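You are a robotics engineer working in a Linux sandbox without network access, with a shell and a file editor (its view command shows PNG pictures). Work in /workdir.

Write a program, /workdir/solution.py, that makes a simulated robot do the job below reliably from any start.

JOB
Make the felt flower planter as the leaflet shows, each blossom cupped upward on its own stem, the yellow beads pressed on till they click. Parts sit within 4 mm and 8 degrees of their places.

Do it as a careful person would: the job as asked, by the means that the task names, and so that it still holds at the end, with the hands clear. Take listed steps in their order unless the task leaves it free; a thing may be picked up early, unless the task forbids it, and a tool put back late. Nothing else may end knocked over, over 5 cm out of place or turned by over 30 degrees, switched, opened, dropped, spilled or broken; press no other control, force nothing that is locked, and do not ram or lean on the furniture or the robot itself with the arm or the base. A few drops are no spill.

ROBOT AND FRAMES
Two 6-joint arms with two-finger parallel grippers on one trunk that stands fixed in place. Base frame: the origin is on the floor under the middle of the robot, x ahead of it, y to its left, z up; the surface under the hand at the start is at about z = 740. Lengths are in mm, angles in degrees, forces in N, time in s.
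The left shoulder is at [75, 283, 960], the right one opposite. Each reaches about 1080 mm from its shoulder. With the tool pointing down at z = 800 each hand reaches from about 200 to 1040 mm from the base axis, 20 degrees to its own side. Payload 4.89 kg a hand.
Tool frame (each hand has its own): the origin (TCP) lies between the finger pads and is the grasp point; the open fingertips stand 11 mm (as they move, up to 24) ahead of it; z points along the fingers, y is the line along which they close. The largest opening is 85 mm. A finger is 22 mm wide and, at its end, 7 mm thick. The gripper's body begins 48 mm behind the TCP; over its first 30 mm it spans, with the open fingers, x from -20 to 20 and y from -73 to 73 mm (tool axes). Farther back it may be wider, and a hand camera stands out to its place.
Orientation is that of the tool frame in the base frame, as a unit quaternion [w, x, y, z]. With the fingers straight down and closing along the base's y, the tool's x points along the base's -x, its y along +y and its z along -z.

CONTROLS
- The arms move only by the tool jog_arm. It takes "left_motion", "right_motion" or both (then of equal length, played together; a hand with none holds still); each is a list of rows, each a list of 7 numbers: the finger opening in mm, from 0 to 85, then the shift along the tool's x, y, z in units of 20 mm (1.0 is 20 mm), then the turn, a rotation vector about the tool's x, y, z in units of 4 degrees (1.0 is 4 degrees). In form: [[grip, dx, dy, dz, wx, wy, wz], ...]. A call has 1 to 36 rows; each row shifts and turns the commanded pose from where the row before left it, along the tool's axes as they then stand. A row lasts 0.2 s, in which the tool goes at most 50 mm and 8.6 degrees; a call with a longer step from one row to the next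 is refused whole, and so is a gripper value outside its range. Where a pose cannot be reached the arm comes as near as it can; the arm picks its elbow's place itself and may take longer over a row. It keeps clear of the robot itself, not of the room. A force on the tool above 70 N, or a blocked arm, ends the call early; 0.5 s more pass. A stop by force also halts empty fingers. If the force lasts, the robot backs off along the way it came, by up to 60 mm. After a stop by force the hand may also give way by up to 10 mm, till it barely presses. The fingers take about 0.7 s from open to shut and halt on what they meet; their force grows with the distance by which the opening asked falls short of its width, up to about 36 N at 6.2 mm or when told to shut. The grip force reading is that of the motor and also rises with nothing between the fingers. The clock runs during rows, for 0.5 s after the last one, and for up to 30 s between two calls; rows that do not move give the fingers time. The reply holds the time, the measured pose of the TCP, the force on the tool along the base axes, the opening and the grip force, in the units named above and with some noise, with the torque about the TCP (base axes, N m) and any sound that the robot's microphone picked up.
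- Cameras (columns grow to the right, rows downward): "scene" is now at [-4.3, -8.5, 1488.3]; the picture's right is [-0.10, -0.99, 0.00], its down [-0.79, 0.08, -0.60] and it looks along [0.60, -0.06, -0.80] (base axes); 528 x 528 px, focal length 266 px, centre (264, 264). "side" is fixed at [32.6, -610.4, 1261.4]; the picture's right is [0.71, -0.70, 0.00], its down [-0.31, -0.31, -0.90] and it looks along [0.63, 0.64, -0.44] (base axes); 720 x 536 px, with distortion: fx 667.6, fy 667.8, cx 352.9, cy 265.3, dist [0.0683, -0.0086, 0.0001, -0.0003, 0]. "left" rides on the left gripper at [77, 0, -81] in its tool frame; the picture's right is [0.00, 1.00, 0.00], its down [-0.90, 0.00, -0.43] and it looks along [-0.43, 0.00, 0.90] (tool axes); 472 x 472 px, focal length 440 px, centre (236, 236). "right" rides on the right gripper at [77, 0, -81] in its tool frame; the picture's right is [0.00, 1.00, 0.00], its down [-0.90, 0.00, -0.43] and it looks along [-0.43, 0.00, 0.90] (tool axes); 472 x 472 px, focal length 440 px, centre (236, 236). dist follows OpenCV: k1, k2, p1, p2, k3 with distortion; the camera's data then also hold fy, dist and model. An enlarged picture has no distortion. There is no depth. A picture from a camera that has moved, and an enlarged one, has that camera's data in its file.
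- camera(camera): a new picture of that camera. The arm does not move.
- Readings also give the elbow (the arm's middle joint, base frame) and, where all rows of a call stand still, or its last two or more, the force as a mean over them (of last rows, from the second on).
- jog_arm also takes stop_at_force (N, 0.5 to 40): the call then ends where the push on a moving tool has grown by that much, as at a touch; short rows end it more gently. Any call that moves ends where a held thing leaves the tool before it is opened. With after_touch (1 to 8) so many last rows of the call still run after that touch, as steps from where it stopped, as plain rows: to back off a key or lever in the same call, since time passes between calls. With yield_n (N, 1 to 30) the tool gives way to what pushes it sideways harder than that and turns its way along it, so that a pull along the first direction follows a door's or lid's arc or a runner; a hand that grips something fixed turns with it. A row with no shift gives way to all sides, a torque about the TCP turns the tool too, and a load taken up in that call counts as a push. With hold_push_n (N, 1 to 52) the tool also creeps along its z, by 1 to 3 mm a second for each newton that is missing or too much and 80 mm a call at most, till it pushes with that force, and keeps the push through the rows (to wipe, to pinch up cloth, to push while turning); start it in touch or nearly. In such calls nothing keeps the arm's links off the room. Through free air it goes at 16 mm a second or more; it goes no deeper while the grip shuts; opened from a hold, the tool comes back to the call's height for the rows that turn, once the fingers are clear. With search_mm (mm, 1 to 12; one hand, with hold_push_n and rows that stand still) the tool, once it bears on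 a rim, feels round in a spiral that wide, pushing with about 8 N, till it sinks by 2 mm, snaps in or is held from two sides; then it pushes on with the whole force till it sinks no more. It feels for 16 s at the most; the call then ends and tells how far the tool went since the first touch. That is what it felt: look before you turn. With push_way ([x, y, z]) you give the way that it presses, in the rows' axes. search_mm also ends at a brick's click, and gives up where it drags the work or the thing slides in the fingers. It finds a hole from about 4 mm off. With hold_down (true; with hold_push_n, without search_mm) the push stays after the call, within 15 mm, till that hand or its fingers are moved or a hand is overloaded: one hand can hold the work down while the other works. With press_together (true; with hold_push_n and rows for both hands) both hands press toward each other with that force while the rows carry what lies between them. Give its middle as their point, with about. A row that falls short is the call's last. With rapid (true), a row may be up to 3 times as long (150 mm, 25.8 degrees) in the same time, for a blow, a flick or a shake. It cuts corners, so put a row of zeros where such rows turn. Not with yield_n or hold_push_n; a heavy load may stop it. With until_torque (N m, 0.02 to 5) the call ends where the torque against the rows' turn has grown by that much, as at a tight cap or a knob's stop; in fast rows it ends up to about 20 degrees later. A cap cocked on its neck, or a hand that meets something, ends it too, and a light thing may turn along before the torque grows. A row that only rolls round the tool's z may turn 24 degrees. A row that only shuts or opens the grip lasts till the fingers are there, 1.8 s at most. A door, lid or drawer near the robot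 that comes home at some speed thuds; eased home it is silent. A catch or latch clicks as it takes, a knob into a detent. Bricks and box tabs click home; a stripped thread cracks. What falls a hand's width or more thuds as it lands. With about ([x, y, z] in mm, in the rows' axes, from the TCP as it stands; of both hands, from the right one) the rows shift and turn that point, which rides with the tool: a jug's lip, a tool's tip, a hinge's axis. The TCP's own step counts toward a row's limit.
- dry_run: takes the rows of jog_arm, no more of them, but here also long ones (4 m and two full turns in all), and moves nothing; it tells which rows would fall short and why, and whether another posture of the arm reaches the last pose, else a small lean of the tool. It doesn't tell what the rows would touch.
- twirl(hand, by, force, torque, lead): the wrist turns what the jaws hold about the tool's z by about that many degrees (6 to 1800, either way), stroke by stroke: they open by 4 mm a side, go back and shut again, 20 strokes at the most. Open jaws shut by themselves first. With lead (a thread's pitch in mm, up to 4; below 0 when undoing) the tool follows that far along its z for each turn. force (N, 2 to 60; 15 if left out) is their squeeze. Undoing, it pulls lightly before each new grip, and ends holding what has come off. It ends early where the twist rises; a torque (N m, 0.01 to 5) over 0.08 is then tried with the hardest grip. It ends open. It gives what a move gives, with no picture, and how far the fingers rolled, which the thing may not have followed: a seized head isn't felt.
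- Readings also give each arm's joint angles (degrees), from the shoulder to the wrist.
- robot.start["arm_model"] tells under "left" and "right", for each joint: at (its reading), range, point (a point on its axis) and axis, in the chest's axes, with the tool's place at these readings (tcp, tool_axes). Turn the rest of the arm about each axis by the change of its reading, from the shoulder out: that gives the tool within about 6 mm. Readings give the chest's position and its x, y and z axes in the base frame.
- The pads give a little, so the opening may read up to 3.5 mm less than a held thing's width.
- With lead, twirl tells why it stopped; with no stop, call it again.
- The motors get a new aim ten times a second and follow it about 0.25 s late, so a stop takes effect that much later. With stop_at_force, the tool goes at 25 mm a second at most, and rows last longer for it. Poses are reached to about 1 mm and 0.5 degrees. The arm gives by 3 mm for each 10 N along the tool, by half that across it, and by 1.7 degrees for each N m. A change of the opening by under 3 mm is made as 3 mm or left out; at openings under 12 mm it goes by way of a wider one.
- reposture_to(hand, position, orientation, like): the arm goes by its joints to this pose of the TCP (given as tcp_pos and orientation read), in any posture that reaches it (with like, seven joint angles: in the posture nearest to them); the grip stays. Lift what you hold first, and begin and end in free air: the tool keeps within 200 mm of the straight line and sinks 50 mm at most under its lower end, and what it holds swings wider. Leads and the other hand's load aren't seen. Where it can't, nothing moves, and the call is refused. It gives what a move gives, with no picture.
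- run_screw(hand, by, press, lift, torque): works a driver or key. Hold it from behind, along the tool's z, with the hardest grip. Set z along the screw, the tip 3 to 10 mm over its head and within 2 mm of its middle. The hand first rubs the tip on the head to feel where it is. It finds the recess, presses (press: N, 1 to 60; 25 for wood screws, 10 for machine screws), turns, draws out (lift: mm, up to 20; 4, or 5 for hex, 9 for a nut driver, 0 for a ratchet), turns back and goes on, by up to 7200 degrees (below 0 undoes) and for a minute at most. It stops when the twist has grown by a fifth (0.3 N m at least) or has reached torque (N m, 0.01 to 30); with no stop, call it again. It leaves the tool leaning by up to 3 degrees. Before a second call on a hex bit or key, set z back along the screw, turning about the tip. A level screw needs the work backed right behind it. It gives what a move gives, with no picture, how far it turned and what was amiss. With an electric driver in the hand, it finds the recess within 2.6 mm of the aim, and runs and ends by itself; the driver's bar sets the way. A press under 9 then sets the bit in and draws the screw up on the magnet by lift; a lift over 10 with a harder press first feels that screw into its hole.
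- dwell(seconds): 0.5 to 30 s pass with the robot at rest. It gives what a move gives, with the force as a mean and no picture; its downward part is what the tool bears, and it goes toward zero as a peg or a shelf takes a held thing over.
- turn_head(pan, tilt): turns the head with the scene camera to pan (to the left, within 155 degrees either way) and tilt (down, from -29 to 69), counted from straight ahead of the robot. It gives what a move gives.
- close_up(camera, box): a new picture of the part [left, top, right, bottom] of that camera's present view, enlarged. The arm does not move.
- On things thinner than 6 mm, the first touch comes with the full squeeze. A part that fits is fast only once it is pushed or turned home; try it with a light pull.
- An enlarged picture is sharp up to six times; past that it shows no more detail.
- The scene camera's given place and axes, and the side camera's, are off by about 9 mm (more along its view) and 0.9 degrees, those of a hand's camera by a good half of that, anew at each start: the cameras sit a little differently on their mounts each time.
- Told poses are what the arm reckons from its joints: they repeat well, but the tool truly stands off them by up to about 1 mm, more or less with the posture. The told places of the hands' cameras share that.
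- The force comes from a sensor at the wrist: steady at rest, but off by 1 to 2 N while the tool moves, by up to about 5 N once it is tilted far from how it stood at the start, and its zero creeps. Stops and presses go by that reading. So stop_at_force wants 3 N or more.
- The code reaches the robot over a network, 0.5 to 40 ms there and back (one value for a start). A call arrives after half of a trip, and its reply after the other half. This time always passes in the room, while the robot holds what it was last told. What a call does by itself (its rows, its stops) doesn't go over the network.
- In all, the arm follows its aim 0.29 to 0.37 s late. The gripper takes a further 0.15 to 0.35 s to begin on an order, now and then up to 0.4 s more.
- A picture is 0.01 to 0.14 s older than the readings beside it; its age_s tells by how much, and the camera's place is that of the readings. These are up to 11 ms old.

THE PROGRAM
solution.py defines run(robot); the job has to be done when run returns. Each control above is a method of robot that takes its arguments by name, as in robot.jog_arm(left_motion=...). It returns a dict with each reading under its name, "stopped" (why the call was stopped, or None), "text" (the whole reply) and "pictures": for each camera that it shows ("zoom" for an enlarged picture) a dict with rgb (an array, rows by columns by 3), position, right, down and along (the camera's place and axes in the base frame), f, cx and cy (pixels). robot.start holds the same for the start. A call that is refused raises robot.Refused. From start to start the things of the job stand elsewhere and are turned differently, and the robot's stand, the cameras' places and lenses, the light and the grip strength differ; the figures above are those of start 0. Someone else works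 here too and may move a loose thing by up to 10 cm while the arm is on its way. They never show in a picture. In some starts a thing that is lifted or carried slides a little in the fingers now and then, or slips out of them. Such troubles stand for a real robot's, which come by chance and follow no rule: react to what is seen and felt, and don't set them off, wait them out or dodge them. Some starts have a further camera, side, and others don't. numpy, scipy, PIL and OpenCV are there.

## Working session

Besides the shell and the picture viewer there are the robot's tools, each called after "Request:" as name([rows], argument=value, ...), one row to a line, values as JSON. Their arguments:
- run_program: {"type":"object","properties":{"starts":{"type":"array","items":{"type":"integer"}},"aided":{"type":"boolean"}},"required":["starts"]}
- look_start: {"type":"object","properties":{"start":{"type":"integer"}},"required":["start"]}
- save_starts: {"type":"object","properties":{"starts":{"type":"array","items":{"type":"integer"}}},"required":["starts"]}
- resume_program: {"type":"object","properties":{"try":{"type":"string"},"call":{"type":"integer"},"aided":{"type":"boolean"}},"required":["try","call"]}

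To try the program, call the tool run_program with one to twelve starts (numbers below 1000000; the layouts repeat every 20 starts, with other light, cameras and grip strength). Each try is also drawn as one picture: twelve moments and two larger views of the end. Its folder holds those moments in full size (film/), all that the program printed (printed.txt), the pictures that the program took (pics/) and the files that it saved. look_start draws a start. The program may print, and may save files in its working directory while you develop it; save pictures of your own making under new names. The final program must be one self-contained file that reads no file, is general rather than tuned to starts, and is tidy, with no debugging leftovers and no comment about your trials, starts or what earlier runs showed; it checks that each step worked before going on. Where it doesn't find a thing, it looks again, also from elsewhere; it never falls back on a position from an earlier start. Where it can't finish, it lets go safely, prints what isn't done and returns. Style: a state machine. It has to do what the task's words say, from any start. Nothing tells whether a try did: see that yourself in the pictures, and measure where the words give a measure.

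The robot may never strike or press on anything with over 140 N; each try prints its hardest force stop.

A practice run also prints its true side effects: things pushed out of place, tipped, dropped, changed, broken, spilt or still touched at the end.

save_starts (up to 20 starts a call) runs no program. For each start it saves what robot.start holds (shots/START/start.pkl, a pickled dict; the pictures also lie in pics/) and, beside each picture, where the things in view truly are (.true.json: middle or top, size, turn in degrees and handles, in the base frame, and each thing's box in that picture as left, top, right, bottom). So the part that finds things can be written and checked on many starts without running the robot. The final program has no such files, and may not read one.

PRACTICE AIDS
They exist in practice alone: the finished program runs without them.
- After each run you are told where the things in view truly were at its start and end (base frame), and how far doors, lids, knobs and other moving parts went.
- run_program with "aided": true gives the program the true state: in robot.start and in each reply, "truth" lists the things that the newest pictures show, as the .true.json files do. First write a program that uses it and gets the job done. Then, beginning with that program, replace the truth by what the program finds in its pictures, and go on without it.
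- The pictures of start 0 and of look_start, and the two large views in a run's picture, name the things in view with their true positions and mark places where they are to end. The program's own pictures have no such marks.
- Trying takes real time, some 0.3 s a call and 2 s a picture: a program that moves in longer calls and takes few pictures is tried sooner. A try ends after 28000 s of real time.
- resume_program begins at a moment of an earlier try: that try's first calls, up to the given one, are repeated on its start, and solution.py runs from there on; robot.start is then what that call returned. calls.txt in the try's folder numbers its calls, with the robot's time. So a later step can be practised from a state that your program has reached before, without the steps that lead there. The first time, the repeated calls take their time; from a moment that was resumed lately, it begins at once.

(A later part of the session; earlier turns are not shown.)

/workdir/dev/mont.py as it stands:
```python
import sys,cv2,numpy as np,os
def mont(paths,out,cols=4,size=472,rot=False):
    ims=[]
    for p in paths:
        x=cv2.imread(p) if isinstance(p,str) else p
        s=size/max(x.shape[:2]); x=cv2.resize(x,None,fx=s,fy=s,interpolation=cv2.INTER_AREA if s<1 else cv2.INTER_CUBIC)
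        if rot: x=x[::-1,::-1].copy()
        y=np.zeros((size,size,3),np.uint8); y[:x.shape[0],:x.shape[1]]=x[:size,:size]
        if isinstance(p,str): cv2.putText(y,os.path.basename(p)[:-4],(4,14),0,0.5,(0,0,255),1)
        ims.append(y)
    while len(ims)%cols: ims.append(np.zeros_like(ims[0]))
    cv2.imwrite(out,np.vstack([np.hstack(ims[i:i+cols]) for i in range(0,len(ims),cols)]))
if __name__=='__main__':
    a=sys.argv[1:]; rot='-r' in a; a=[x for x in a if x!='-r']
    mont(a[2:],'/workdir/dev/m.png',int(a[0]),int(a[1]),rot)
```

Request:
run_program(starts=[0,3,5])

```text
start 0: the program ran to its end; ended at 1566 s after 836 calls; force stops 0; side effects: none; picture: runs/023_start0/film.png
truly, at the start (base frame, mm): short stem middle [690.0, 260.0, 802.0], turned -90.0 degrees; felt leaf middle [690.0, 40.0, 786.0], turned -90.0 degrees; large purple blossom middle [520.0, 241.0, 764.0], turned -90.0 degrees; small white blossom middle [590.0, -329.0, 764.0], turned -90.0 degrees; long stem middle [690.0, 212.0, 819.0], turned -90.0 degrees; felt leaf middle [690.0, -20.0, 786.0], turned -90.0 degrees; large pink blossom middle [608.0, 241.0, 764.0], turned -90.0 degrees; small purple blossom middle [515.0, -251.0, 764.0], turned -90.0 degrees; short stem middle [690.0, 116.0, 802.0], turned -90.0 degrees; felt leaf middle [690.0, -80.0, 786.0], turned -90.0 degrees; large blue blossom middle [520.0, 153.0, 764.0], turned -90.0 degrees; small pink blossom middle [590.0, -251.0, 764.0], turned -90.0 degrees; long stem middle [690.0, 164.0, 819.0], turned -90.0 degrees; felt leaf middle [690.0, -140.0, 786.0], turned -90.0 degrees; large white blossom middle [608.0, 153.0, 764.0], turned -90.0 degrees; small blue blossom middle [515.0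, -329.0, 764.0], turned -90.0 degrees
truly, at the end (base frame, mm): short stem middle [573.0, 55.0, 816.0], turned -36.0 degrees; felt leaf middle [608.0, -183.0, 760.0], turned -92.0 degrees; large purple blossom middle [573.0, 53.0, 858.0], turned -90.0 degrees; small white blossom middle [573.0, 54.0, 861.0], turned -90.0 degrees; long stem middle [573.0, -15.0, 833.0], turned -89.0 degrees; felt leaf middle [533.0, -15.0, 804.0], turned -90.0 degrees; large pink blossom middle [573.0, -17.0, 893.0], turned -90.0 degrees; small purple blossom middle [573.0, -16.0, 896.0], turned -90.0 degrees; short stem middle [573.0, -85.0, 816.0], turned 64.0 degrees; felt leaf middle [533.0, -85.0, 804.0], turned -89.0 degrees; large blue blossom middle [573.0, -87.0, 858.0], turned -91.0 degrees; small pink blossom middle [573.0, -86.0, 861.0], turned -92.0 degrees; long stem middle [573.0, -155.0, 833.0], turned -91.0 degrees; felt leaf middle [533.0, -155.0, 804.0], turned -90.0 degrees; large white blossom middle [573.0, -156.0, 893.0], turned -91.0 degrees; small blue blossom middle [572.0, -156.0, 896.0], turned -95.0 degrees
LAID leaf of flower 1
leaf of flower 1: the fingers met something on the way down
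leaf of flower 1: the fingers met something on the way down
leaf of flower 1: the fingers met something on the way down
leaf of flower 1: the fingers met something on the way down
leaf of flower 1: the fingers met something on the way down
leaf of flower 1: the fingers met something on the way down
leaf of flower 1: the fingers met something on the way down
leaf of flower 1: the fingers met something on the way down
leaf of flower 1: the fingers met something on the way down
leaf of flower 1: the fingers met something on the way down
leaf of flower 1: the fingers met something on the way down
leaf of flower 1: the fingers met something on the way down
leaf of flower 1: the fingers met something on the way down
LAID leaf of flower 3
leaf of flower 3: the left arm was stopped: stopped in row 3 (left hand): the held thing left the tool; the commanded pose is now the measured one
leaf of flower 3: it stopped 15 mm short
leaf of flower 3: it stopped 15 mm short
leaf of flower 3: it stopped 15 mm short
leaf of flower 3: it stopped 15 mm short
leaf of flower 3: it stopped 15 mm short
leaf of flower 3: it stopped 15 mm short
LAID bead of flower 1
LAID short stem of flower 1
LAID short stem of flower 3
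short stem of flower 3: the right arm was stopped: stopped in row 12 (right hand): the held thing left the tool; the commanded pose is now the measured one
short stem of flower 3: the right arm was stopped: stopped in row 8 (right hand): the held thing left the tool; the commanded pose is now the measured one
LAID long stem of flower 2
long stem of flower 2: it stopped 24 mm short
Not done: leaf of flower 1

start 3: the program ran to its end; ended at 848 s after 404 calls; force stops 0; side effects: none; picture: runs/023_start3/film.png
truly, at the start (base frame, mm): short stem middle [790.0, 210.0, 802.0], turned -90.0 degrees; felt leaf middle [790.0, -10.0, 786.0], turned -90.0 degrees; large purple blossom middle [620.0, 191.0, 764.0], turned -90.0 degrees; small white blossom middle [690.0, -379.0, 764.0], turned -90.0 degrees; long stem middle [790.0, 162.0, 819.0], turned -90.0 degrees; felt leaf middle [790.0, -70.0, 786.0], turned -90.0 degrees; large pink blossom middle [708.0, 191.0, 764.0], turned -90.0 degrees; small purple blossom middle [615.0, -301.0, 764.0], turned -90.0 degrees; short stem middle [790.0, 66.0, 802.0], turned -90.0 degrees; felt leaf middle [790.0, -130.0, 786.0], turned -90.0 degrees; large blue blossom middle [620.0, 103.0, 764.0], turned -90.0 degrees; small pink blossom middle [690.0, -301.0, 764.0], turned -90.0 degrees; long stem middle [790.0, 114.0, 819.0], turned -90.0 degrees; felt leaf middle [790.0, -190.0, 786.0], turned -90.0 degrees; large white blossom middle [708.0, 103.0, 764.0], turned -90.0 degrees; small blue blossom middle [615.0, -379.0, 764.0], turned -90.0 degrees
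truly, at the end (base frame, mm): short stem middle [673.0, 5.0, 816.0], turned 6.0 degrees; felt leaf middle [633.0, 5.0, 804.0], turned -91.0 degrees; large purple blossom middle [620.0, 191.0, 764.0], turned -90.0 degrees; small white blossom middle [690.0, -379.0, 764.0], turned -90.0 degrees; long stem middle [673.0, -65.0, 833.0], turned 71.0 degrees; felt leaf middle [633.0, -65.0, 804.0], turned -90.0 degrees; large pink blossom middle [708.0, 191.0, 764.0], turned -90.0 degrees; small purple blossom middle [615.0, -301.0, 764.0], turned -90.0 degrees; short stem middle [673.0, -135.0, 816.0], turned -80.0 degrees; felt leaf middle [633.0, -135.0, 804.0], turned 90.0 degrees; large blue blossom middle [620.0, 103.0, 764.0], turned -90.0 degrees; small pink blossom middle [690.0, -301.0, 764.0], turned -90.0 degrees; long stem middle [673.0, -205.0, 833.0], turned -90.0 degrees; felt leaf middle [633.0, -205.0, 804.0], turned -90.0 degrees; large white blossom middle [708.0, 103.0, 764.0], turned -90.0 degrees; small blue blossom middle [615.0, -379.0, 764.0], turned -90.0 degrees
LAID leaf of flower 1
leaf of flower 1: the right arm has no clear way
LAID leaf of flower 3
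LAID short stem of flower 1
LAID short stem of flower 3
LAID long stem of flower 2
Not done: large purple blossom of flower 1, large blue blossom of flower 3, large pink blossom of flower 2, large white blossom of flower 4, small white blossom of flower 1, small pink blossom of flower 3, small purple blossom of flower 2, small blue blossom of flower 4, bead of flower 1, bead of flower 3, bead of flower 2, bead of flower 4

start 5: the program ran to its end; ended at 1380 s after 684 calls; force stops 0; side effects: none; picture: runs/023_start5/film.png
truly, at the start (base frame, mm): short stem middle [690.0, 160.0, 802.0], turned -90.0 degrees; felt leaf middle [690.0, -60.0, 786.0], turned -90.0 degrees; large purple blossom middle [520.0, 141.0, 764.0], turned -90.0 degrees; small white blossom middle [590.0, -429.0, 764.0], turned -90.0 degrees; long stem middle [690.0, 112.0, 819.0], turned -90.0 degrees; felt leaf middle [690.0, -120.0, 786.0], turned -90.0 degrees; large pink blossom middle [608.0, 141.0, 764.0], turned -90.0 degrees; small purple blossom middle [515.0, -351.0, 764.0], turned -90.0 degrees; short stem middle [690.0, 16.0, 802.0], turned -90.0 degrees; felt leaf middle [690.0, -180.0, 786.0], turned -90.0 degrees; large blue blossom middle [520.0, 53.0, 764.0], turned -90.0 degrees; small pink blossom middle [590.0, -351.0, 764.0], turned -90.0 degrees; long stem middle [690.0, 64.0, 819.0], turned -90.0 degrees; felt leaf middle [690.0, -240.0, 786.0], turned -90.0 degrees; large white blossom middle [608.0, 53.0, 764.0], turned -90.0 degrees; small blue blossom middle [515.0, -429.0, 764.0], turned -90.0 degrees
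truly, at the end (base frame, mm): short stem middle [575.0, -44.0, 816.0], turned 110.0 degrees; felt leaf middle [535.0, -44.0, 804.0], turned -91.0 degrees; large purple blossom middle [523.0, 143.0, 764.0], turned -90.0 degrees; small white blossom middle [591.0, -428.0, 764.0], turned -90.0 degrees; long stem middle [575.0, -114.0, 833.0], turned -102.0 degrees; felt leaf middle [535.0, -114.0, 804.0], turned -91.0 degrees; large pink blossom middle [611.0, 143.0, 764.0], turned -90.0 degrees; small purple blossom middle [516.0, -349.0, 764.0], turned -90.0 degrees; short stem middle [574.0, -184.0, 816.0], turned 75.0 degrees; felt leaf middle [534.0, -184.0, 804.0], turned 92.0 degrees; large blue blossom middle [522.0, 55.0, 764.0], turned -90.0 degrees; small pink blossom middle [588.0, -352.0, 766.0], turned -87.0 degrees; long stem middle [574.0, -254.0, 833.0], turned -100.0 degrees; felt leaf middle [534.0, -253.0, 804.0], turned -91.0 degrees; large white blossom middle [602.0, 59.0, 763.0], turned -93.0 degrees; small blue blossom middle [516.0, -427.0, 764.0], turned -90.0 degrees
LAID leaf of flower 1
leaf of flower 1: the right arm was stopped: stopped in row 3 (right hand): the arm was blocked (hand on something outside); the commanded pose is now the measured one
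leaf of flower 2: it is not where it was
LAID leaf of flower 3
leaf of flower 3: it stopped 16 mm short
leaf of flower 3: it stopped 15 mm short
LAID bead of flower 2
LAID bead of flower 4
LAID short stem of flower 1
LAID short stem of flower 3
LAID long stem of flower 2
long stem of flower 4: it is not where it was
long stem of flower 4: it is nowhere to be seen
Not done: large purple blossom of flower 1, large blue blossom of flower 3, large pink blossom of flower 2, large white blossom of flower 4, small white blossom of flower 1, small pink blossom of flower 3, small purple blossom of flower 2, small blue blossom of flower 4, bead of flower 1, bead of flower 3, bead of flower 2, bead of flower 4
```

```bash
cd /workdir; n=$(grep -n "LAID" runs/023_start0/log.txt | head -1 | cut -d: -f1); sed -n "$((n-16)),$((n+62))p" runs/023_start0/log.txt | cut -c1-190
```

```text
   35.2       l 12  [ 561.3 -103.5  873.1] yaw 85.1 tilt 0.1 open 85.1 gf 0.2 F [0.0, -0.3, -0.3] 
   39.1       l 15  [ 594.9 -119.7  866.5] yaw 0.0 tilt 25.0 open 85.1 gf 0.0 F [-1.4, 0.3, 0.6] 
   41.4       l 7  [523.7  19.9 864.7] yaw 0.0 tilt 21.9 open 85.1 gf 0.1 F [-0.1, -0.3, -1.3] 
   45.3       l 15  [560.9   4.7 872.9] yaw -84.7 tilt 0.2 open 85.1 gf 0.1 F [-0.1, 0.6, -0.2] 
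   45.3    mount [-1.69 -4.5   2.37] [0.14 0.27 0.07] kit [554.99 -50.02 783.01] -0.2923217718730432 rms 0.09483810297068833 [2, 2, 2, 2, 2, 2, 2, 2, 2, 2, 2, 2, 2, 2]
   45.3 CHOOSE  cpu 4
   45.3 LOCATE leaf of flower 1 cpu 4
   45.3    plan leaf of flower 1: left home False width 4.0 cost 7.1 pick yaw -90 tilt 42 put yaw -90 tilt 48 lean 0->90 foot 188.0
   56.1       l 7  [690.04  24.15 863.79] yaw -90.1 tilt 42.1 open 19.6 gf 0.1 F [-1.4, -0.2, -0.4] 
   56.1    fit 012_locate share 0.99 n 115 d [-0.46  0.88  0.01] rot [-0.12  0.02 -0.04] at [689.42  41.22 799.81]
   56.1 PICK leaf of flower 1 cpu 13
   59.2       l 12 {'stop_at_force': 4.0} [689.43  25.75 808.79] yaw -89.9 tilt 42.1 open 19.6 gf 0.1 F [-0.6, -0.4, -0.7] 
   60.4       l 1  [689.43  25.75 808.69] yaw -89.9 tilt 42.1 open 2.4 gf 30.7 F [-0.7, -0.6, -0.3] 
   61.6       l 3  [689.43  25.65 833.39] yaw -89.9 tilt 42.1 open 2.4 gf 29.5 F [-0.9, 0.2, -0.9] 
   61.6 SET_DOWN leaf of flower 1 cpu 13
   65.6       l 17  [611.78   6.73 829.09] yaw -89.5 tilt 48.1 open 2.4 gf 30.2 F [0.8, 0.5, -1.2] 
   65.6    LAID [57.08 34.76 30.42]
   65.6 LOWER leaf of flower 1 cpu 13
   68.1       l 9 {'stop_at_force': 4.0} [611.88   6.73 803.39] yaw -89.5 tilt 48.1 open 2.4 gf 30.6 F [0.5, 0.4, -1.3] 
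   69.3       l 1  [611.88   6.83 803.39] yaw -89.5 tilt 48.1 open 16.1 gf 0.0 F [0.7, 0.5, -1.5] 
   70.7       l 4  [611.78  44.03 837.09] yaw -89.5 tilt 48.1 open 16.1 gf 0.1 F [0.7, 0.4, -2.3] 
   70.7 CHOOSE leaf of flower 1 cpu 13
   70.7 SEARCH leaf of flower 1 cpu 13
   75.1       l 19  [ 577.15  -15.25 1024.99] yaw -0.0 tilt 10.1 open 85.1 gf 0.1 F [-0.8, -0.3, -0.5] 
   75.1    examine leaf of flower 1 [616.89  -6.1  749.3 ] area 343
   78.2       l 12  [597.21  14.81 937.99] yaw -75.0 tilt 0.3 open 85.1 gf 0.0 F [-1.1, 0.1, 0.2] 
   81.3       l 12  [578.98  -6.03 899.29] yaw 0.1 tilt 5.2 open 85.1 gf 0.0 F [-0.4, -0.6, -0.5] 
   84.4       l 12  [607.05 -28.01 901.69] yaw 75.3 tilt 0.0 open 85.1 gf 0.0 F [-0.5, -0.3, -0.6] 
   84.4    loose 020 share 0.72 n 692
   84.4    -> True [612.39 -18.41 759.59] axis [0.01 0.98 0.21]
   84.4 CHOOSE leaf of flower 1 cpu 15
   84.4 LOCATE leaf of flower 1 cpu 15
   84.4    no plan for leaf of flower 1
   84.4 PUSH leaf of flower 1 cpu 21
   97.8       l 1  [607.05 -28.11 901.89] yaw 75.2 tilt 0.0 open 0.0 gf 19.6 F [-0.2, -0.4, -0.2] 
  100.6       l 11  [612.45  35.53 833.99] yaw -0.0 tilt 0.3 open 0.0 gf 20.2 F [-0.8, -0.5, -0.6] 
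  103.7       l 12 {'stop_at_force': 4.0} [612.65  35.44 774.29] yaw 0.1 tilt 0.3 open 0.0 gf 20.6 F [-0.3, -0.2, 0.0] 
  111.3       l 35 {'stop_at_force': 8.0} [ 612.21 -136.17  773.79] yaw 0.1 tilt 0.3 open 0.0 gf 20.2 F [-1.3, -0.3, -0.5] 
  113.3       l 7  [ 611.47 -131.08  834.29] yaw 0.1 tilt 0.3 open 0.0 gf 20.1 F [-1.5, -0.4, -0.8] 
  113.3 CHOOSE leaf of flower 1 cpu 25
  113.3 SEARCH leaf of flower 1 cpu 25
  115.3       l 7  [ 576.78  -18.45 1026.09] yaw -0.0 tilt 9.9 open 85.1 gf 0.1 F [-1.1, -0.2, -0.3] 
  115.3    examine leaf of flower 1 [ 614.36 -177.76  749.3 ] area 303
  119.2       l 16  [ 421.13  539.93 1001.59] yaw -0.0 tilt 0.3 open 85.1 gf 0.0 F [-0.1, -0.8, -0.4] 
  122.0       r 11  [ 591.7 -184.6  941.5] yaw 75.0 tilt 0.1 open 85.1 gf 0.1 F [-0.5, -0.8, -0.9] 
  125.2       r 12  [ 567.  -170.6  903.4] yaw 0.0 tilt 4.9 open 85.1 gf 0.1 F [0.5, -0.4, 0.0] 
  128.0       r 11  [ 602.6 -142.6  906. ] yaw -75.0 tilt 0.1 open 85.1 gf 0.1 F [-0.1, -0.7, -0.5] 
  128.0    loose 028 share 0.90 n 727
  128.0    -> True [ 608.54 -183.5   759.76] axis [0.03 0.98 0.21]
  128.0 CHOOSE leaf of flower 1 cpu 27
  128.0 LOCATE leaf of flower 1 cpu 27
  128.0    plan leaf of flower 1: right home False width 12.0 cost 11.0 pick yaw -92 tilt 0 put yaw -90 tilt 14 lean 78->92 foot 188.0
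  133.9       r 4  [ 607.8 -206.   832.5] yaw -91.8 tilt 0.3 open 24.0 gf 0.1 F [-0.3, 0.0, -0.3] 
  133.9    fit 030_locate share 0.94 n 282 d [-0.26  0.38 -0.01] rot [0.34 0.17 0.16] at [ 608.28 -183.12  759.75]
  133.9 PICK leaf of flower 1 cpu 29
  137.3       r 13 {'stop_at_force': 4.0} [ 608.3 -206.   781.9] yaw -91.5 tilt 0.3 open 24.0 gf 0.3 F [0.3, -0.1, 0.9] ["stopped in row 13 (right hand): the force on the tool changed by as 
  137.3    !!! Trouble('the fingers met something on the way down')
  137.3 RECOVER leaf of flower 1 cpu 29
  138.7       r 4  [ 608.1 -206.2  831.6] yaw -91.5 tilt 0.1 open 24.0 gf 0.1 F [0.7, 0.3, -1.1] 
  138.7 CHOOSE leaf of flower 1 cpu 29
  138.7 LOCATE leaf of flower 1 cpu 29
  138.7    plan leaf of flower 1: right home False width 12.0 cost 11.3 pick yaw -91 tilt 0 put yaw -90 tilt 14 lean 78->92 foot 188.0
  141.9       r 2  [ 607.1 -204.9  831.5] yaw -91.5 tilt 0.1 open 24.0 gf 0.0 F [0.6, -0.5, -0.5] 
  141.9    fit 033_locate share 0.96 n 280 d [ 0.12 -0.1  -0.09] rot [ 0.17  0.04 -0.18] at [ 608.38 -183.18  759.67]
  141.9 PICK leaf of flower 1 cpu 31
  145.3       r 13 {'stop_at_force': 4.0} [ 607.7 -206.   781.6] yaw -91.5 tilt 0.1 open 24.0 gf 0.0 F [-0.4, -0.1, 0.8] ["stopped in row 13 (right hand): the force on the tool changed by as
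  145.3    !!! Trouble('the fingers met something on the way down')
  145.3 RECOVER leaf of flower 1 cpu 31
  146.8       r 4  [ 608.1 -206.   831.5] yaw -91.9 tilt 0.4 open 24.0 gf 0.0 F [0.3, -0.5, -1.1] 
  146.8 CHOOSE leaf of flower 1 cpu 31
  146.8 SEARCH leaf of flower 1 cpu 31
  150.2       r 14  [ 565.1 -181.7 1029.4] yaw 0.3 tilt 10.0 open 85.1 gf 0.0 F [0.2, -1.5, 0.1] 
  150.2    examine leaf of flower 1 [ 614.28 -171.94  749.3 ] area 300
  153.3       r 12  [ 590.9 -201.8  941.8] yaw 75.2 tilt 0.1 open 85.1 gf 0.1 F [0.0, -0.4, 0.5] 
  156.4       r 12  [ 566.9 -171.7  904.8] yaw 0.1 tilt 5.0 open 85.1 gf 0.2 F [-0.4, 0.3, -0.4] 
  159.5       r 12  [ 601.6 -143.5  908.3] yaw -74.9 tilt 0.1 open 85.1 gf 0.1 F [0.0, -0.6, -0.7] 
  159.5    loose 041 share 0.76 n 717
  159.5    -> True [ 608.76 -183.53  759.86] axis [0.02 0.98 0.22]
  159.5 CHOOSE leaf of flower 1 cpu 33
```

```bash
cd /workdir; ls runs/023_start0/film; python3 dev/mont.py 3 500 runs/023_start0/030_locate.jpg runs/023_start0/029_search_view.png runs/023_start0/03[4-9]_search_view.png runs/023_start0/film/02*.png 2>&1 | tail -1; grep -A1 "PICK leaf of flower 1" runs/023_start0/log.txt | grep stop_at | cut -c1-130
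```

```text
00_0s.png
01_35s.png
02_104s.png
03_153s.png
04_251s.png
05_358s.png
06_560s.png
07_776s.png
08_965s.png
09_1135s.png
10_1403s.png
11_1566s.png
AttributeError: 'NoneType' object has no attribute 'shape'
   59.2       l 12 {'stop_at_force': 4.0} [689.43  25.75 808.79] yaw -89.9 tilt 42.1 open 19.6 gf 0.1 F [-0.6, -0.4, -0.7] 
  137.3       r 13 {'stop_at_force': 4.0} [ 608.3 -206.   781.9] yaw -91.5 tilt 0.3 open 24.0 gf 0.3 F [0.3, -0.1, 0.9] ["stopped 
  145.3       r 13 {'stop_at_force': 4.0} [ 607.7 -206.   781.6] yaw -91.5 tilt 0.1 open 24.0 gf 0.0 F [-0.4, -0.1, 0.8] ["stopped
  168.1       r 13 {'stop_at_force': 4.0} [ 607.9 -207.9  781.5] yaw -91.3 tilt 0.2 open 24.4 gf 0.0 F [0.5, -0.4, -0.2] ["stopped
  176.1       r 13 {'stop_at_force': 4.0} [ 607.9 -205.7  781.4] yaw -91.8 tilt 0.4 open 24.4 gf 0.1 F [0.2, -0.2, -0.1] ["stopped
  202.2       r 13 {'stop_at_force': 4.0} [ 607.7 -205.8  780.9] yaw -91.5 tilt 0.3 open 23.5 gf 0.1 F [0.0, 0.2, -0.3] ["stopped 
  209.7       r 13 {'stop_at_force': 4.0} [ 608.6 -204.5  781.4] yaw -91.5 tilt 0.3 open 23.5 gf 0.0 F [0.3, 0.0, 0.7] ["stopped i
  232.6       r 13 {'stop_at_force': 4.0} [ 608.6 -206.3  781.4] yaw -88.5 tilt 0.1 open 24.4 gf 0.0 F [0.4, 0.0, -1.0] ["stopped 
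  240.6       r 13 {'stop_at_force': 4.0} [ 607.1 -205.5  780.5] yaw -89.1 tilt 0.4 open 24.4 gf 0.1 F [-0.2, 0.1, 1.2] ["stopped 
  266.3       r 13 {'stop_at_force': 4.0} [ 608.3 -204.8  781.1] yaw 88.7 tilt 0.0 open 24.0 gf 0.4 F [0.3, 0.1, 1.7] ["stopped in
  278.5       r 13 {'stop_at_force': 4.0} [ 608.7 -204.1  780.9] yaw -91.5 tilt 0.1 open 24.0 gf 0.2 F [0.3, -0.3, 1.1] ["stopped 
  301.3       r 13 {'stop_at_force': 4.0} [ 609.  -204.6  781. ] yaw 88.8 tilt 0.3 open 24.0 gf 0.0 F [0.1, -0.5, -0.1] ["stopped 
  309.4       r 13 {'stop_at_force': 4.0} [ 608.5 -204.8  780.5] yaw 88.8 tilt 0.3 open 24.0 gf 0.0 F [0.3, -0.6, -0.6] ["stopped 
  331.6       r 13 {'stop_at_force': 4.0} [ 608.7 -204.   780.5] yaw -91.8 tilt 0.0 open 24.4 gf 0.0 F [-0.5, 0.0, 0.5] ["stopped 
```

```bash
cd /workdir; python3 dev/mont.py 3 500 runs/023_start0/030_locate.jpg runs/023_start0/03[6-9]_search_view.png runs/023_start0/040_search_view.png 2>&1 | tail -1; ls runs/023_start0 | sed -n 40,75p | tr '\n' ' '
```

```text
024_search_view.pkl 024_search_view.png 025_search_view.pkl 025_search_view.png 026_search_view.pkl 026_search_view.png 027_search_view.pkl 027_search_view.png 028_loose.jpg 029_locate.job 030_locate.jpg 031_recover.job 032_locate.job 033_locate.jpg 034_recover.job 035_search.job 036_search_view.pkl 036_search_view.png 037_search_view.pkl 037_search_view.png 038_search_view.pkl 038_search_view.png 039_search_view.pkl 039_search_view.png 040_search_view.pkl 040_search_view.png 041_loose.jpg 042_locate.job 043_locate.jpg 044_recover.job 045_locate.job 046_locate.jpg 047_recover.job 048_search.job 049_search_view.pkl 049_search_view.png 
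```

View /workdir/dev/m.png

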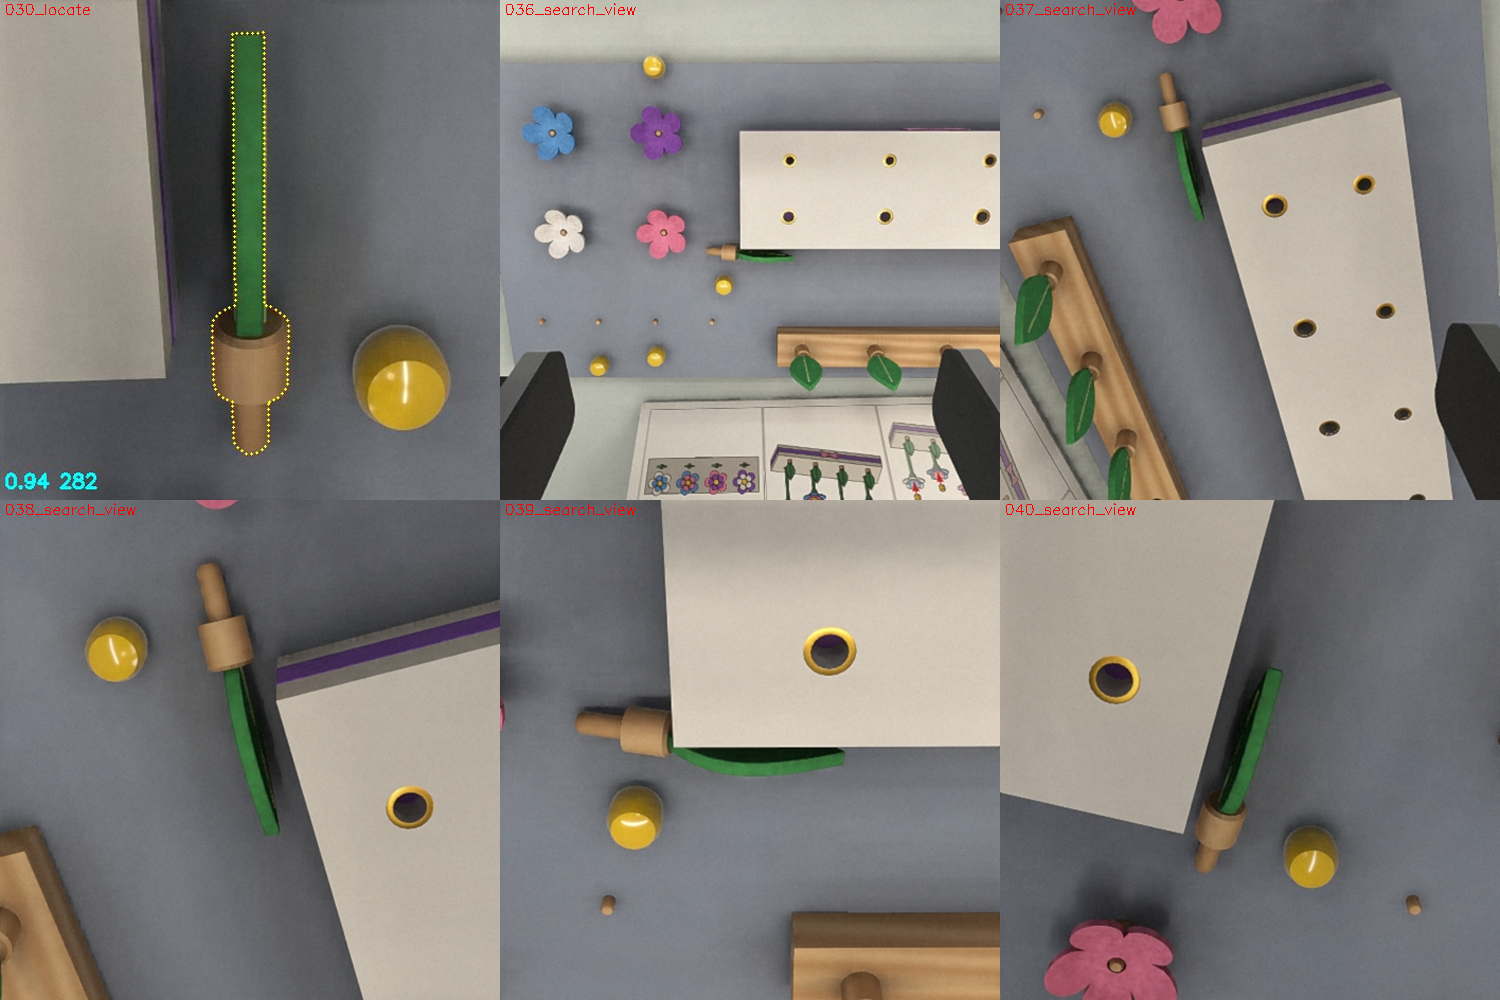

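```bash
cd /workdir; f=runs/023_start0/log.txt; grep -n -E "plan |!!!|-> True|LAID|PUSH" $f | sed -n 38,110p | cut -c1-175
```

```text
244:  331.6    !!! Trouble('the fingers met something on the way down')
249:  333.0    plan leaf of flower 2: right home True width 4.0 cost 3.9 pick yaw -90 tilt 0 put yaw -90 tilt 0 lean 0->0 foot 188.0
270:  351.3    plan leaf of flower 3: right home False width 4.0 cost 6.5 pick yaw -90 tilt 28 put yaw -90 tilt 62 lean 0->90 foot 188.0
279:  368.0    LAID [57.26  4.2  30.18]
292:  387.2    -> True [611.82 -41.88 759.74] axis [ 0.02 -0.98  0.21]
295:  387.2    no plan for leaf of flower 3
296:  387.2 PUSH leaf of flower 3 cpu 79
311:  429.9    -> True [606.58  81.16 759.63] axis [ 0.06 -0.98  0.2 ]
314:  429.9    plan leaf of flower 3: left home False width 12.0 cost 14.0 pick yaw -87 tilt 0 put yaw -90 tilt 14 lean 79->93 foot 188.0
336:  468.5    -> True [386.54  74.09 745.28] axis [ 0.29 -0.95 -0.1 ]
339:  468.5    plan leaf of flower 3: left home True width 24.5 cost 13.3 pick yaw -73 tilt 62 put yaw 2 tilt 34 lean 96->0 foot 188.0
346:  479.5    !!! Trouble('the left arm was stopped: stopped in row 3 (left hand): the held thing left the tool; the commanded pose is now the measured one')
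359:  496.4    -> True [386.31  72.9  745.45] axis [ 0.28 -0.96 -0.1 ]
362:  496.4    plan leaf of flower 3: left home True width 24.4 cost 13.8 pick yaw -74 tilt 52 put yaw -5 tilt 43 lean 95->0 foot 188.0
377:  522.4    !!! Trouble('it stopped 15 mm short')
388:  529.6    !!! Trouble('it stopped 15 mm short')
399:  536.9    !!! Trouble('it stopped 15 mm short')
410:  544.1    !!! Trouble('it stopped 15 mm short')
421:  551.7    !!! Trouble('it stopped 15 mm short')
432:  559.4    !!! Trouble('it stopped 15 mm short')
449:  584.3    -> True [375.66 -91.49 745.48] axis [ 0.02 -1.   -0.08]
452:  584.3    plan leaf of flower 3: right home True width 24.5 cost 15.1 pick yaw -89 tilt 62 put yaw -3 tilt 32 lean 94->0 foot 188.0
476:  617.5    plan leaf of flower 4: right home True width 4.0 cost 4.1 pick yaw -90 tilt 0 put yaw -90 tilt 0 lean 0->0 foot 188.0
501:  644.8    -> True [ 638.07 -204.28  756.6 ] axis [0. 0. 1.]
504:  646.1    -> True [ 700.03 -263.03  756.52] axis [0. 0. 1.]
507:  647.5    -> True [ 708.64 -311.94  756.55] axis [0. 0. 1.]
510:  649.6    -> True [ 468.81 -251.9   756.54] axis [0. 0. 1.]
513:  649.6    plan bead of flower 1: right home False width 15.0 cost 8.4 pick yaw -45 tilt 0 put yaw -60 tilt 0 lean 0->0 foot 188.0
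522:  668.3    LAID [-135.61 -120.28  -21.3 ]
532:  678.5    -> True [ 420.36 -171.54  747.56] axis [0. 0. 1.]
535:  678.5    plan short stem of flower 1: left home False width 16.0 cost 7.8 pick yaw 90 tilt 62 put yaw 90 tilt 28 lean 0->90 foot 188.0
545:  715.6    LAID [52.43 66.58 25.96]
559:  737.0    -> True [607.68  13.83 756.31] axis [-0.01 -1.    0.04]
562:  737.0    no plan for short stem of flower 1
563:  737.0 PUSH short stem of flower 1 cpu 137
578:  782.7    -> True [606.49  76.26 755.99] axis [ 0.02 -1.    0.05]
581:  782.7    plan short stem of flower 1: left home False width 8.0 cost 11.9 pick yaw 91 tilt 0 put yaw 90 tilt 0 lean 87->87 foot 188.0
602:  815.6    -> True [374.29  69.45 747.06] axis [-0.   -1.    0.05]
605:  815.6    plan short stem of flower 1: left home True width 16.0 cost 8.7 pick yaw -90 tilt 62 put yaw -69 tilt 25 lean 87->0 foot 188.0
628:  844.6    plan short stem of flower 3: left home False width 16.0 cost 7.8 pick yaw -90 tilt 42 put yaw -90 tilt 48 lean 0->90 foot 188.0
637:  876.9    LAID [110.07 -28.23   7.62]
650:  896.1    -> True [665.83 -76.17 756.12] axis [0.01 1.   0.04]
653:  896.1    no plan for short stem of flower 3
654:  896.1 PUSH short stem of flower 3 cpu 178
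668:  931.2    -> True [ 655.53 -136.15  756.  ] axis [0.34 0.94 0.05]
671:  931.2    plan short stem of flower 3: right home False width 8.0 cost 12.6 pick yaw 70 tilt 0 put yaw 90 tilt 0 lean 87->87 foot 188.0
681:  951.8    !!! Trouble('the right arm was stopped: stopped in row 12 (right hand): the held thing left the tool; the commanded pose is now the measured one')
694:  968.0    -> True [382.77 -86.8  747.2 ] axis [-0.27  0.96  0.04]
697:  968.0    plan short stem of flower 3: right home True width 16.0 cost 9.8 pick yaw 106 tilt 62 put yaw 121 tilt 26 lean 88->0 foot 188.0
706:  987.4    !!! Trouble('the right arm was stopped: stopped in row 8 (right hand): the held thing left the tool; the commanded pose is now the measured one')
726: 1020.0    -> True [332.15 113.56 747.05] axis [ 0.25 -0.97  0.05]
729: 1020.0    plan short stem of flower 3: left home True width 16.0 cost 9.9 pick yaw -76 tilt 62 put yaw -82 tilt 25 lean 87->0 foot 188.0
754: 1056.5    plan long stem of flower 2: left home False width 16.0 cost 7.9 pick yaw -90 tilt 62 put yaw -90 tilt 28 lean 0->90 foot 188.0
763: 1090.7    LAID [109.82 -34.32   6.87]
776: 1108.6    -> True [664.74 -82.17 756.09] axis [0.01 1.   0.03]
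779: 1108.6    no plan for long stem of flower 2
780: 1108.6 PUSH long stem of flower 2 cpu 222
795: 1151.4    -> True [ 664.01 -132.42  755.94] axis [0.02 1.   0.03]
798: 1151.4    plan long stem of flower 2: right home False width 8.0 cost 12.4 pick yaw 89 tilt 0 put yaw 90 tilt 0 lean 88->88 foot 188.0
820: 1190.5    -> True [374.35 -50.26 747.04] axis [-0.01  1.    0.04]
823: 1190.5    plan long stem of flower 2: left home True width 16.0 cost 9.3 pick yaw 91 tilt 62 put yaw 80 tilt 26 lean 88->0 foot 188.0
840: 1219.1    !!! Trouble('it stopped 24 mm short')
861: 1235.9    plan long stem of flower 4: left home True width 16.0 cost 3.6 pick yaw 0 tilt 0 put yaw 0 tilt 0 lean 0->0 foot 188.0
883: 1258.7    plan large purple blossom of flower 1: left home True width 54.6 cost 3.5 pick yaw -36 tilt 0 put yaw -36 tilt 0 lean 0->0 foot 188.0
904: 1280.6    plan large blue blossom of flower 3: left home True width 54.6 cost 3.5 pick yaw -36 tilt 0 put yaw -36 tilt 0 lean 0->0 foot 188.0
925: 1301.4    plan large pink blossom of flower 2: left home True width 54.6 cost 3.4 pick yaw -36 tilt 0 put yaw -36 tilt 0 lean 0->0 foot 188.0
947: 1325.3    plan large white blossom of flower 4: left home True width 54.6 cost 3.7 pick yaw -72 tilt 0 put yaw -72 tilt 0 lean 0->0 foot 188.0
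968: 1346.8    plan small white blossom of flower 1: right home True width 36.6 cost 4.0 pick yaw -72 tilt 0 put yaw -72 tilt 0 lean 0->0 foot 188.0
993: 1376.0    plan small pink blossom of flower 3: right home True width 36.6 cost 4.0 pick yaw 72 tilt 0 put yaw 72 tilt 0 lean 0->0 foot 188.0
1014: 1399.5    plan small purple blossom of flower 2: right home True width 36.6 cost 3.5 pick yaw 36 tilt 0 put yaw 36 tilt 0 lean 0->0 foot 188.0
1035: 1419.8    plan small blue blossom of flower 4: right home True width 36.6 cost 3.2 pick yaw 36 tilt 0 put yaw 36 tilt 0 lean 0->0 foot 188.0
1056: 1441.1    plan bead of flower 1: right home True width 15.0 cost 3.7 pick yaw 41 tilt 0 put yaw 45 tilt 0 lean 0->0 foot 188.0
1087: 1474.1    plan bead of flower 3: right home True width 15.0 cost 3.9 pick yaw 32 tilt 0 put yaw 30 tilt 0 lean 0->0 foot 188.0
```

```bash
cd /workdir; f=runs/023_start0/log.txt; sed -n '339,346p;362,400p;671,681p;697,706p;823,860p' $f | cut -c1-165 | grep -v -E "CHOOSE|RECOVER|INSERT| AIM "
```

```text
  468.5    plan leaf of flower 3: left home True width 24.5 cost 13.3 pick yaw -73 tilt 62 put yaw 2 tilt 34 lean 96->0 foot 188.0
  473.9       l 10  [394.02  50.5  817.09] yaw -73.0 tilt 62.0 open 36.1 gf 0.1 F [-1.7, -0.6, 0.1] 
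  473.9    fit 145_locate share 0.97 n 294 d [-0.21 -0.23  0.36] rot [-1.26 -0.03 -0.18] at [386.33  73.85 745.64]
  473.9 PICK leaf of flower 3 cpu 92
  477.2       l 13 {'stop_at_force': 4.0} [393.12  50.79 760.99] yaw -73.0 tilt 62.0 open 36.1 gf 0.1 F [-1.8, -0.7, 0.6] 
  478.4       l 1  [393.32  50.49 761.69] yaw -72.9 tilt 62.0 open 17.2 gf 10.4 F [-1.0, -0.8, 0.6] 
  479.5       l 3  [393.12  50.59 785.49] yaw -73.0 tilt 61.8 open 6.4 gf 0.1 F [-1.7, -0.7, -0.6] ['stopped in row 3 (left hand): the held thing left the tool; the 
  479.5    !!! Trouble('the left arm was stopped: stopped in row 3 (left hand): the held thing left the tool; the commanded pose is now the measured one')
  496.4    plan leaf of flower 3: left home True width 24.4 cost 13.8 pick yaw -74 tilt 52 put yaw -5 tilt 43 lean 95->0 foot 188.0
  505.4       l 27  [392.41  52.39 819.09] yaw -74.1 tilt 52.1 open 36.3 gf 0.0 F [-1.6, -1.2, -0.4] 
  505.4    fit 155_locate share 0.97 n 335 d [-0.39  0.4   0.3 ] rot [-1.67 -1.37 -0.12] at [385.92  73.31 745.75]
  505.4 PICK leaf of flower 3 cpu 95
  508.7       l 13 {'stop_at_force': 4.0} [391.8   53.08 763.19] yaw -74.1 tilt 52.1 open 36.3 gf 0.0 F [-1.4, -0.8, 0.1] 
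  510.6       l 1  [392.11  52.58 763.89] yaw -74.1 tilt 52.1 open 18.0 gf 8.1 F [-1.6, 0.0, 3.5] 
  511.8       l 3  [392.    52.88 786.69] yaw -74.1 tilt 52.1 open 18.0 gf 8.2 F [-1.4, -1.1, -0.2] 
  517.7       l 26  [524.7  -85.07 869.89] yaw -4.7 tilt 43.6 open 17.6 gf 7.8 F [1.1, -0.2, -1.4] 
  517.7    fit 156_aim share 0.76 n 293 d [-1.27  0.54  0.05] rot [0.36 4.77 2.2 ] at [545.58 -86.48 850.28]
  517.7    fit 157_aim share 0.66 n 43 d [ 0.78  0.04 -0.  ] rot [0. 0. 0.] at [534.   -85.17 783.29]
  518.6       l 1  [511.1  -84.18 870.39] yaw -2.2 tilt 48.2 open 17.6 gf 7.7 F [1.5, -0.8, -2.2] 
  520.9       l 8 {'stop_at_force': 4.0} [511.8  -84.27 841.89] yaw -2.2 tilt 48.2 open 17.6 gf 7.8 F [1.4, -0.5, -2.5] 
  522.4       l 11 {'stop_at_force': 4.0} [511.6  -84.17 836.59] yaw -2.2 tilt 48.3 open 17.6 gf 8.1 F [1.2, -0.9, -1.3] ["stopped in row 5 (left hand): the force on
  522.4    !!! Trouble('it stopped 15 mm short')
  523.4       l 2  [511.8  -84.37 856.29] yaw -2.2 tilt 48.2 open 17.6 gf 8.1 F [1.5, -0.4, -2.7] 
  524.8       l 4  [523.5  -84.38 871.09] yaw -2.2 tilt 48.2 open 17.6 gf 7.3 F [0.8, -0.8, -1.9] 
  524.8    fit 159_aim share 0.72 n 264 d [-0.75 -0.41  0.09] rot [-0.6   3.26  0.06] at [546.13 -85.72 853.25]
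  524.8    fit 160_aim share 0.69 n 39 d [ 0.84  0.03 -0.01] rot [0. 0. 0.] at [534.06 -85.18 783.29]
  525.7       l 1  [510.39 -82.88 871.19] yaw -2.6 tilt 51.2 open 17.6 gf 8.4 F [1.6, -0.1, -2.7] 
  527.9       l 8 {'stop_at_force': 4.0} [510.59 -83.08 840.79] yaw -2.5 tilt 51.2 open 17.6 gf 7.4 F [2.0, -0.2, -2.1] 
  529.6       l 11 {'stop_at_force': 4.0} [510.28 -82.68 835.39] yaw -2.5 tilt 51.3 open 17.6 gf 7.8 F [1.6, -0.7, -2.5] ["stopped in row 6 (left hand): the force on
  529.6    !!! Trouble('it stopped 15 mm short')
  530.6       l 2  [510.39 -83.28 855.09] yaw -2.2 tilt 51.3 open 17.6 gf 7.6 F [1.4, -0.3, -2.7] 
  532.0       l 4  [521.6  -84.29 873.19] yaw -2.2 tilt 51.3 open 17.6 gf 7.4 F [1.1, -0.7, -2.1] 
  532.0    fit 162_aim share 0.72 n 265 d [-0.2  -0.21  0.06] rot [-0.88  0.27 -0.55] at [545.29 -85.99 856.67]
  532.0    fit 163_aim share 0.73 n 39 d [ 0.75 -0.25 -0.01] rot [0. 0. 0.] at [533.97 -85.46 783.29]
  532.9       l 1  [508.59 -83.4  872.09] yaw -3.2 tilt 51.8 open 17.6 gf 7.7 F [1.9, -0.2, -2.7] 
  535.4       l 9 {'stop_at_force': 4.0} [508.49 -83.5  840.69] yaw -3.2 tilt 51.8 open 17.6 gf 8.3 F [1.4, -0.4, -2.7] 
  536.9       l 11 {'stop_at_force': 4.0} [508.39 -83.5  835.19] yaw -3.2 tilt 51.9 open 17.6 gf 7.8 F [1.7, -0.9, -2.1] ["stopped in row 5 (left hand): the force on
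  536.9    !!! Trouble('it stopped 15 mm short')
  931.2    plan short stem of flower 3: right home False width 8.0 cost 12.6 pick yaw 70 tilt 0 put yaw 90 tilt 0 lean 87->87 foot 188.0
  939.7       l 19  [419.94 539.42 999.79] yaw -0.0 tilt 0.2 open 85.1 gf 0.1 F [0.8, -0.9, -0.6] 
  943.1       r 13  [ 644.  -167.4  829.9] yaw 70.0 tilt 0.3 open 20.0 gf 0.1 F [0.6, -0.8, -0.8] 
  943.1    fit 263_locate share 0.93 n 410 d [-0.67 -1.44 -0.44] rot [ 0.72 -2.85 -0.24] at [ 654.86 -137.59  755.56]
  943.1 PICK short stem of flower 3 cpu 185
  946.5       r 13 {'stop_at_force': 4.0} [ 643.8 -169.3  775.7] yaw 70.0 tilt 0.3 open 20.0 gf 0.1 F [1.3, 0.1, -0.8] 
  947.7       r 1  [ 643.3 -169.1  775.6] yaw 69.6 tilt 0.3 open 7.9 gf 30.0 F [0.1, 0.4, -0.4] 
  948.9       r 3  [ 643.1 -169.2  805.6] yaw 69.6 tilt 0.3 open 7.9 gf 30.5 F [1.4, 0.4, -1.4] 
  948.9 SET_DOWN short stem of flower 3 cpu 185
  951.8       r 18  [391.3 -89.1 910.4] yaw 88.7 tilt 0.6 open 9.9 gf 0.1 F [1.5, 0.6, -2.0] ['heard: thud', 'stopped in row 12 (right hand): the held thing left the
  951.8    !!! Trouble('the right arm was stopped: stopped in row 12 (right hand): the held thing left the tool; the commanded pose is now the measured one')
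  968.0    plan short stem of flower 3: right home True width 16.0 cost 9.8 pick yaw 106 tilt 62 put yaw 121 tilt 26 lean 88->0 foot 188.0
  979.0       r 32  [370.2 -42.4 819.3] yaw 105.7 tilt 61.8 open 28.4 gf 0.1 F [-3.1, -1.5, -4.6] 
  979.0    fit 274_locate share 0.94 n 435 d [ 0.08  0.17 -0.27] rot [ 0.44 -3.34  0.05] at [382.85 -86.63 746.93]
  979.0 PICK short stem of flower 3 cpu 189
  982.3       r 13 {'stop_at_force': 4.0} [370.2 -42.3 763. ] yaw 105.6 tilt 61.8 open 28.4 gf 0.0 F [-3.3, -0.7, -4.5] 
  984.1       r 1  [370.1 -42.3 763. ] yaw 105.6 tilt 61.8 open 16.1 gf 21.3 F [-2.9, -1.0, -4.2] 
  985.4       r 3  [369.9 -42.3 793.5] yaw 105.5 tilt 61.8 open 16.1 gf 21.3 F [-3.0, -1.3, -5.5] 
  987.4       r 23  [386.2 -45.9 982.6] yaw 106.8 tilt 55.1 open 10.8 gf 0.1 F [-2.9, -1.2, -4.7] ['heard: thud', 'stopped in row 8 (right hand): the held thing left
  987.4    !!! Trouble('the right arm was stopped: stopped in row 8 (right hand): the held thing left the tool; the commanded pose is now the measured one')
 1190.5    plan long stem of flower 2: left home True width 16.0 cost 9.3 pick yaw 91 tilt 62 put yaw 80 tilt 26 lean 88->0 foot 188.0
 1197.3       r 15  [ 420.2 -540.4  999.2] yaw -0.0 tilt 0.2 open 85.1 gf 0.1 F [1.4, 0.2, -1.0] 
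 1202.2       l 21  [372.32  12.92 819.09] yaw 91.0 tilt 61.7 open 28.4 gf 0.1 F [1.9, 0.3, -2.8] 
 1202.2    fit 324_locate share 0.84 n 450 d [-0.12 -2.15 -0.86] rot [-1.04 -0.04 -0.31] at [374.23 -52.41 746.18]
 1202.2 PICK long stem of flower 2 cpu 233
 1205.5       l 13 {'stop_at_force': 4.0} [374.04  10.64 763.29] yaw 90.6 tilt 62.2 open 28.4 gf 0.1 F [2.1, -0.4, -2.6] 
 1207.5       l 1  [374.14  10.74 763.19] yaw 90.6 tilt 62.2 open 15.6 gf 21.2 F [1.9, -0.3, -2.6] 
 1208.7       l 3  [374.04  10.94 793.09] yaw 90.6 tilt 62.2 open 15.6 gf 21.1 F [1.4, 0.0, -3.3] 
 1214.2       l 24  [572.56 -16.98 941.49] yaw 79.9 tilt 25.5 open 15.6 gf 21.3 F [-0.1, -1.0, -0.5] 
 1214.2    fit 325_aim share 0.92 n 218 d [-0.08 -0.05  0.03] rot [-0.21 -0.01  0.  ] at [574.73  -4.2  877.79]
 1214.2    fit 326_aim share 0.64 n 73 d [-0.3   0.39 -0.01] rot [0. 0. 0.] at [572.72 -14.7  783.29]
 1215.2       l 1  [570.55 -28.1  941.69] yaw 80.0 tilt 26.5 open 15.6 gf 20.7 F [-0.4, -0.9, -0.2] 
 1216.8       l 5 {'stop_at_force': 4.0} [570.15 -27.9  921.89] yaw 80.0 tilt 26.5 open 15.6 gf 20.8 F [-0.1, -1.6, -0.4] 
 1217.8       l 2  [570.16 -29.1  921.99] yaw 80.0 tilt 26.5 open 15.6 gf 21.0 F [0.2, -1.4, -0.3] 
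 1219.1       l 14 {'stop_at_force': 4.0} [570.16 -29.3  919.99] yaw 79.9 tilt 26.6 open 15.6 gf 20.7 F [-0.6, -0.8, 0.2] ["stopped in row 4 (left hand): the force o
 1219.1    !!! Trouble('it stopped 24 mm short')
 1220.2       l 2  [570.36 -29.3  940.29] yaw 80.0 tilt 26.5 open 15.6 gf 21.1 F [-0.3, -1.4, -0.6] 
 1221.6       l 4  [572.57 -17.88 948.69] yaw 79.9 tilt 25.5 open 15.6 gf 21.3 F [0.3, -1.2, -0.4] 
 1221.6    fit 328_aim share 0.91 n 265 d [0.11 0.   0.02] rot [-0.42 -0.01 -0.  ] at [574.83  -3.26 880.65]
 1221.6    fit 329_aim share 0.61 n 61 d [-0.11  0.55 -0.01] rot [0. 0. 0.] at [572.91 -14.55 783.29]
 1222.5       l 1  [570.36 -28.5  948.69] yaw 79.9 tilt 25.5 open 15.6 gf 20.7 F [0.5, -0.6, -0.4] 
 1224.3       l 6 {'stop_at_force': 4.0} [570.56 -29.2  926.69] yaw 80.1 tilt 25.1 open 15.6 gf 21.6 F [-0.5, -0.9, 0.1] 
 1225.3       l 2  [569.45 -27.21 926.69] yaw 80.1 tilt 25.1 open 15.6 gf 20.6 F [0.0, -1.1, -0.4] 
 1226.4       l 2  [570.25 -28.1  926.59] yaw 80.1 tilt 25.1 open 15.6 gf 20.4 F [0.1, -0.8, -0.3] 
 1229.8       l 14 {'stop_at_force': 4.0} [570.35 -28.1  900.09] yaw 80.1 tilt 25.1 open 15.6 gf 21.4 F [-0.1, -0.8, 0.2] 
 1231.0       l 1  [570.35 -28.1  900.19] yaw 80.1 tilt 25.1 open 22.9 gf 0.0 F [-0.1, -1.1, 0.0] 
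 1232.2       l 3  [570.26 -28.5  955.09] yaw 80.1 tilt 25.0 open 22.9 gf 0.0 F [0.2, -0.7, -0.2] 
 1235.9       l 15  [540.93 -13.04 930.29] yaw -0.2 tilt 14.8 open 22.9 gf 0.0 F [0.7, -1.0, -0.7] 
 1235.9 VERIFY long stem of flower 2 cpu 234
 1235.9    fit 330_verify share 0.86 n 402 d [ 0.04  0.71 -0.01] rot [ 0.4   0.64 12.63] at [574.   -14.85 843.28]
 1235.9 LOCATE long stem of flower 4 cpu 234
```

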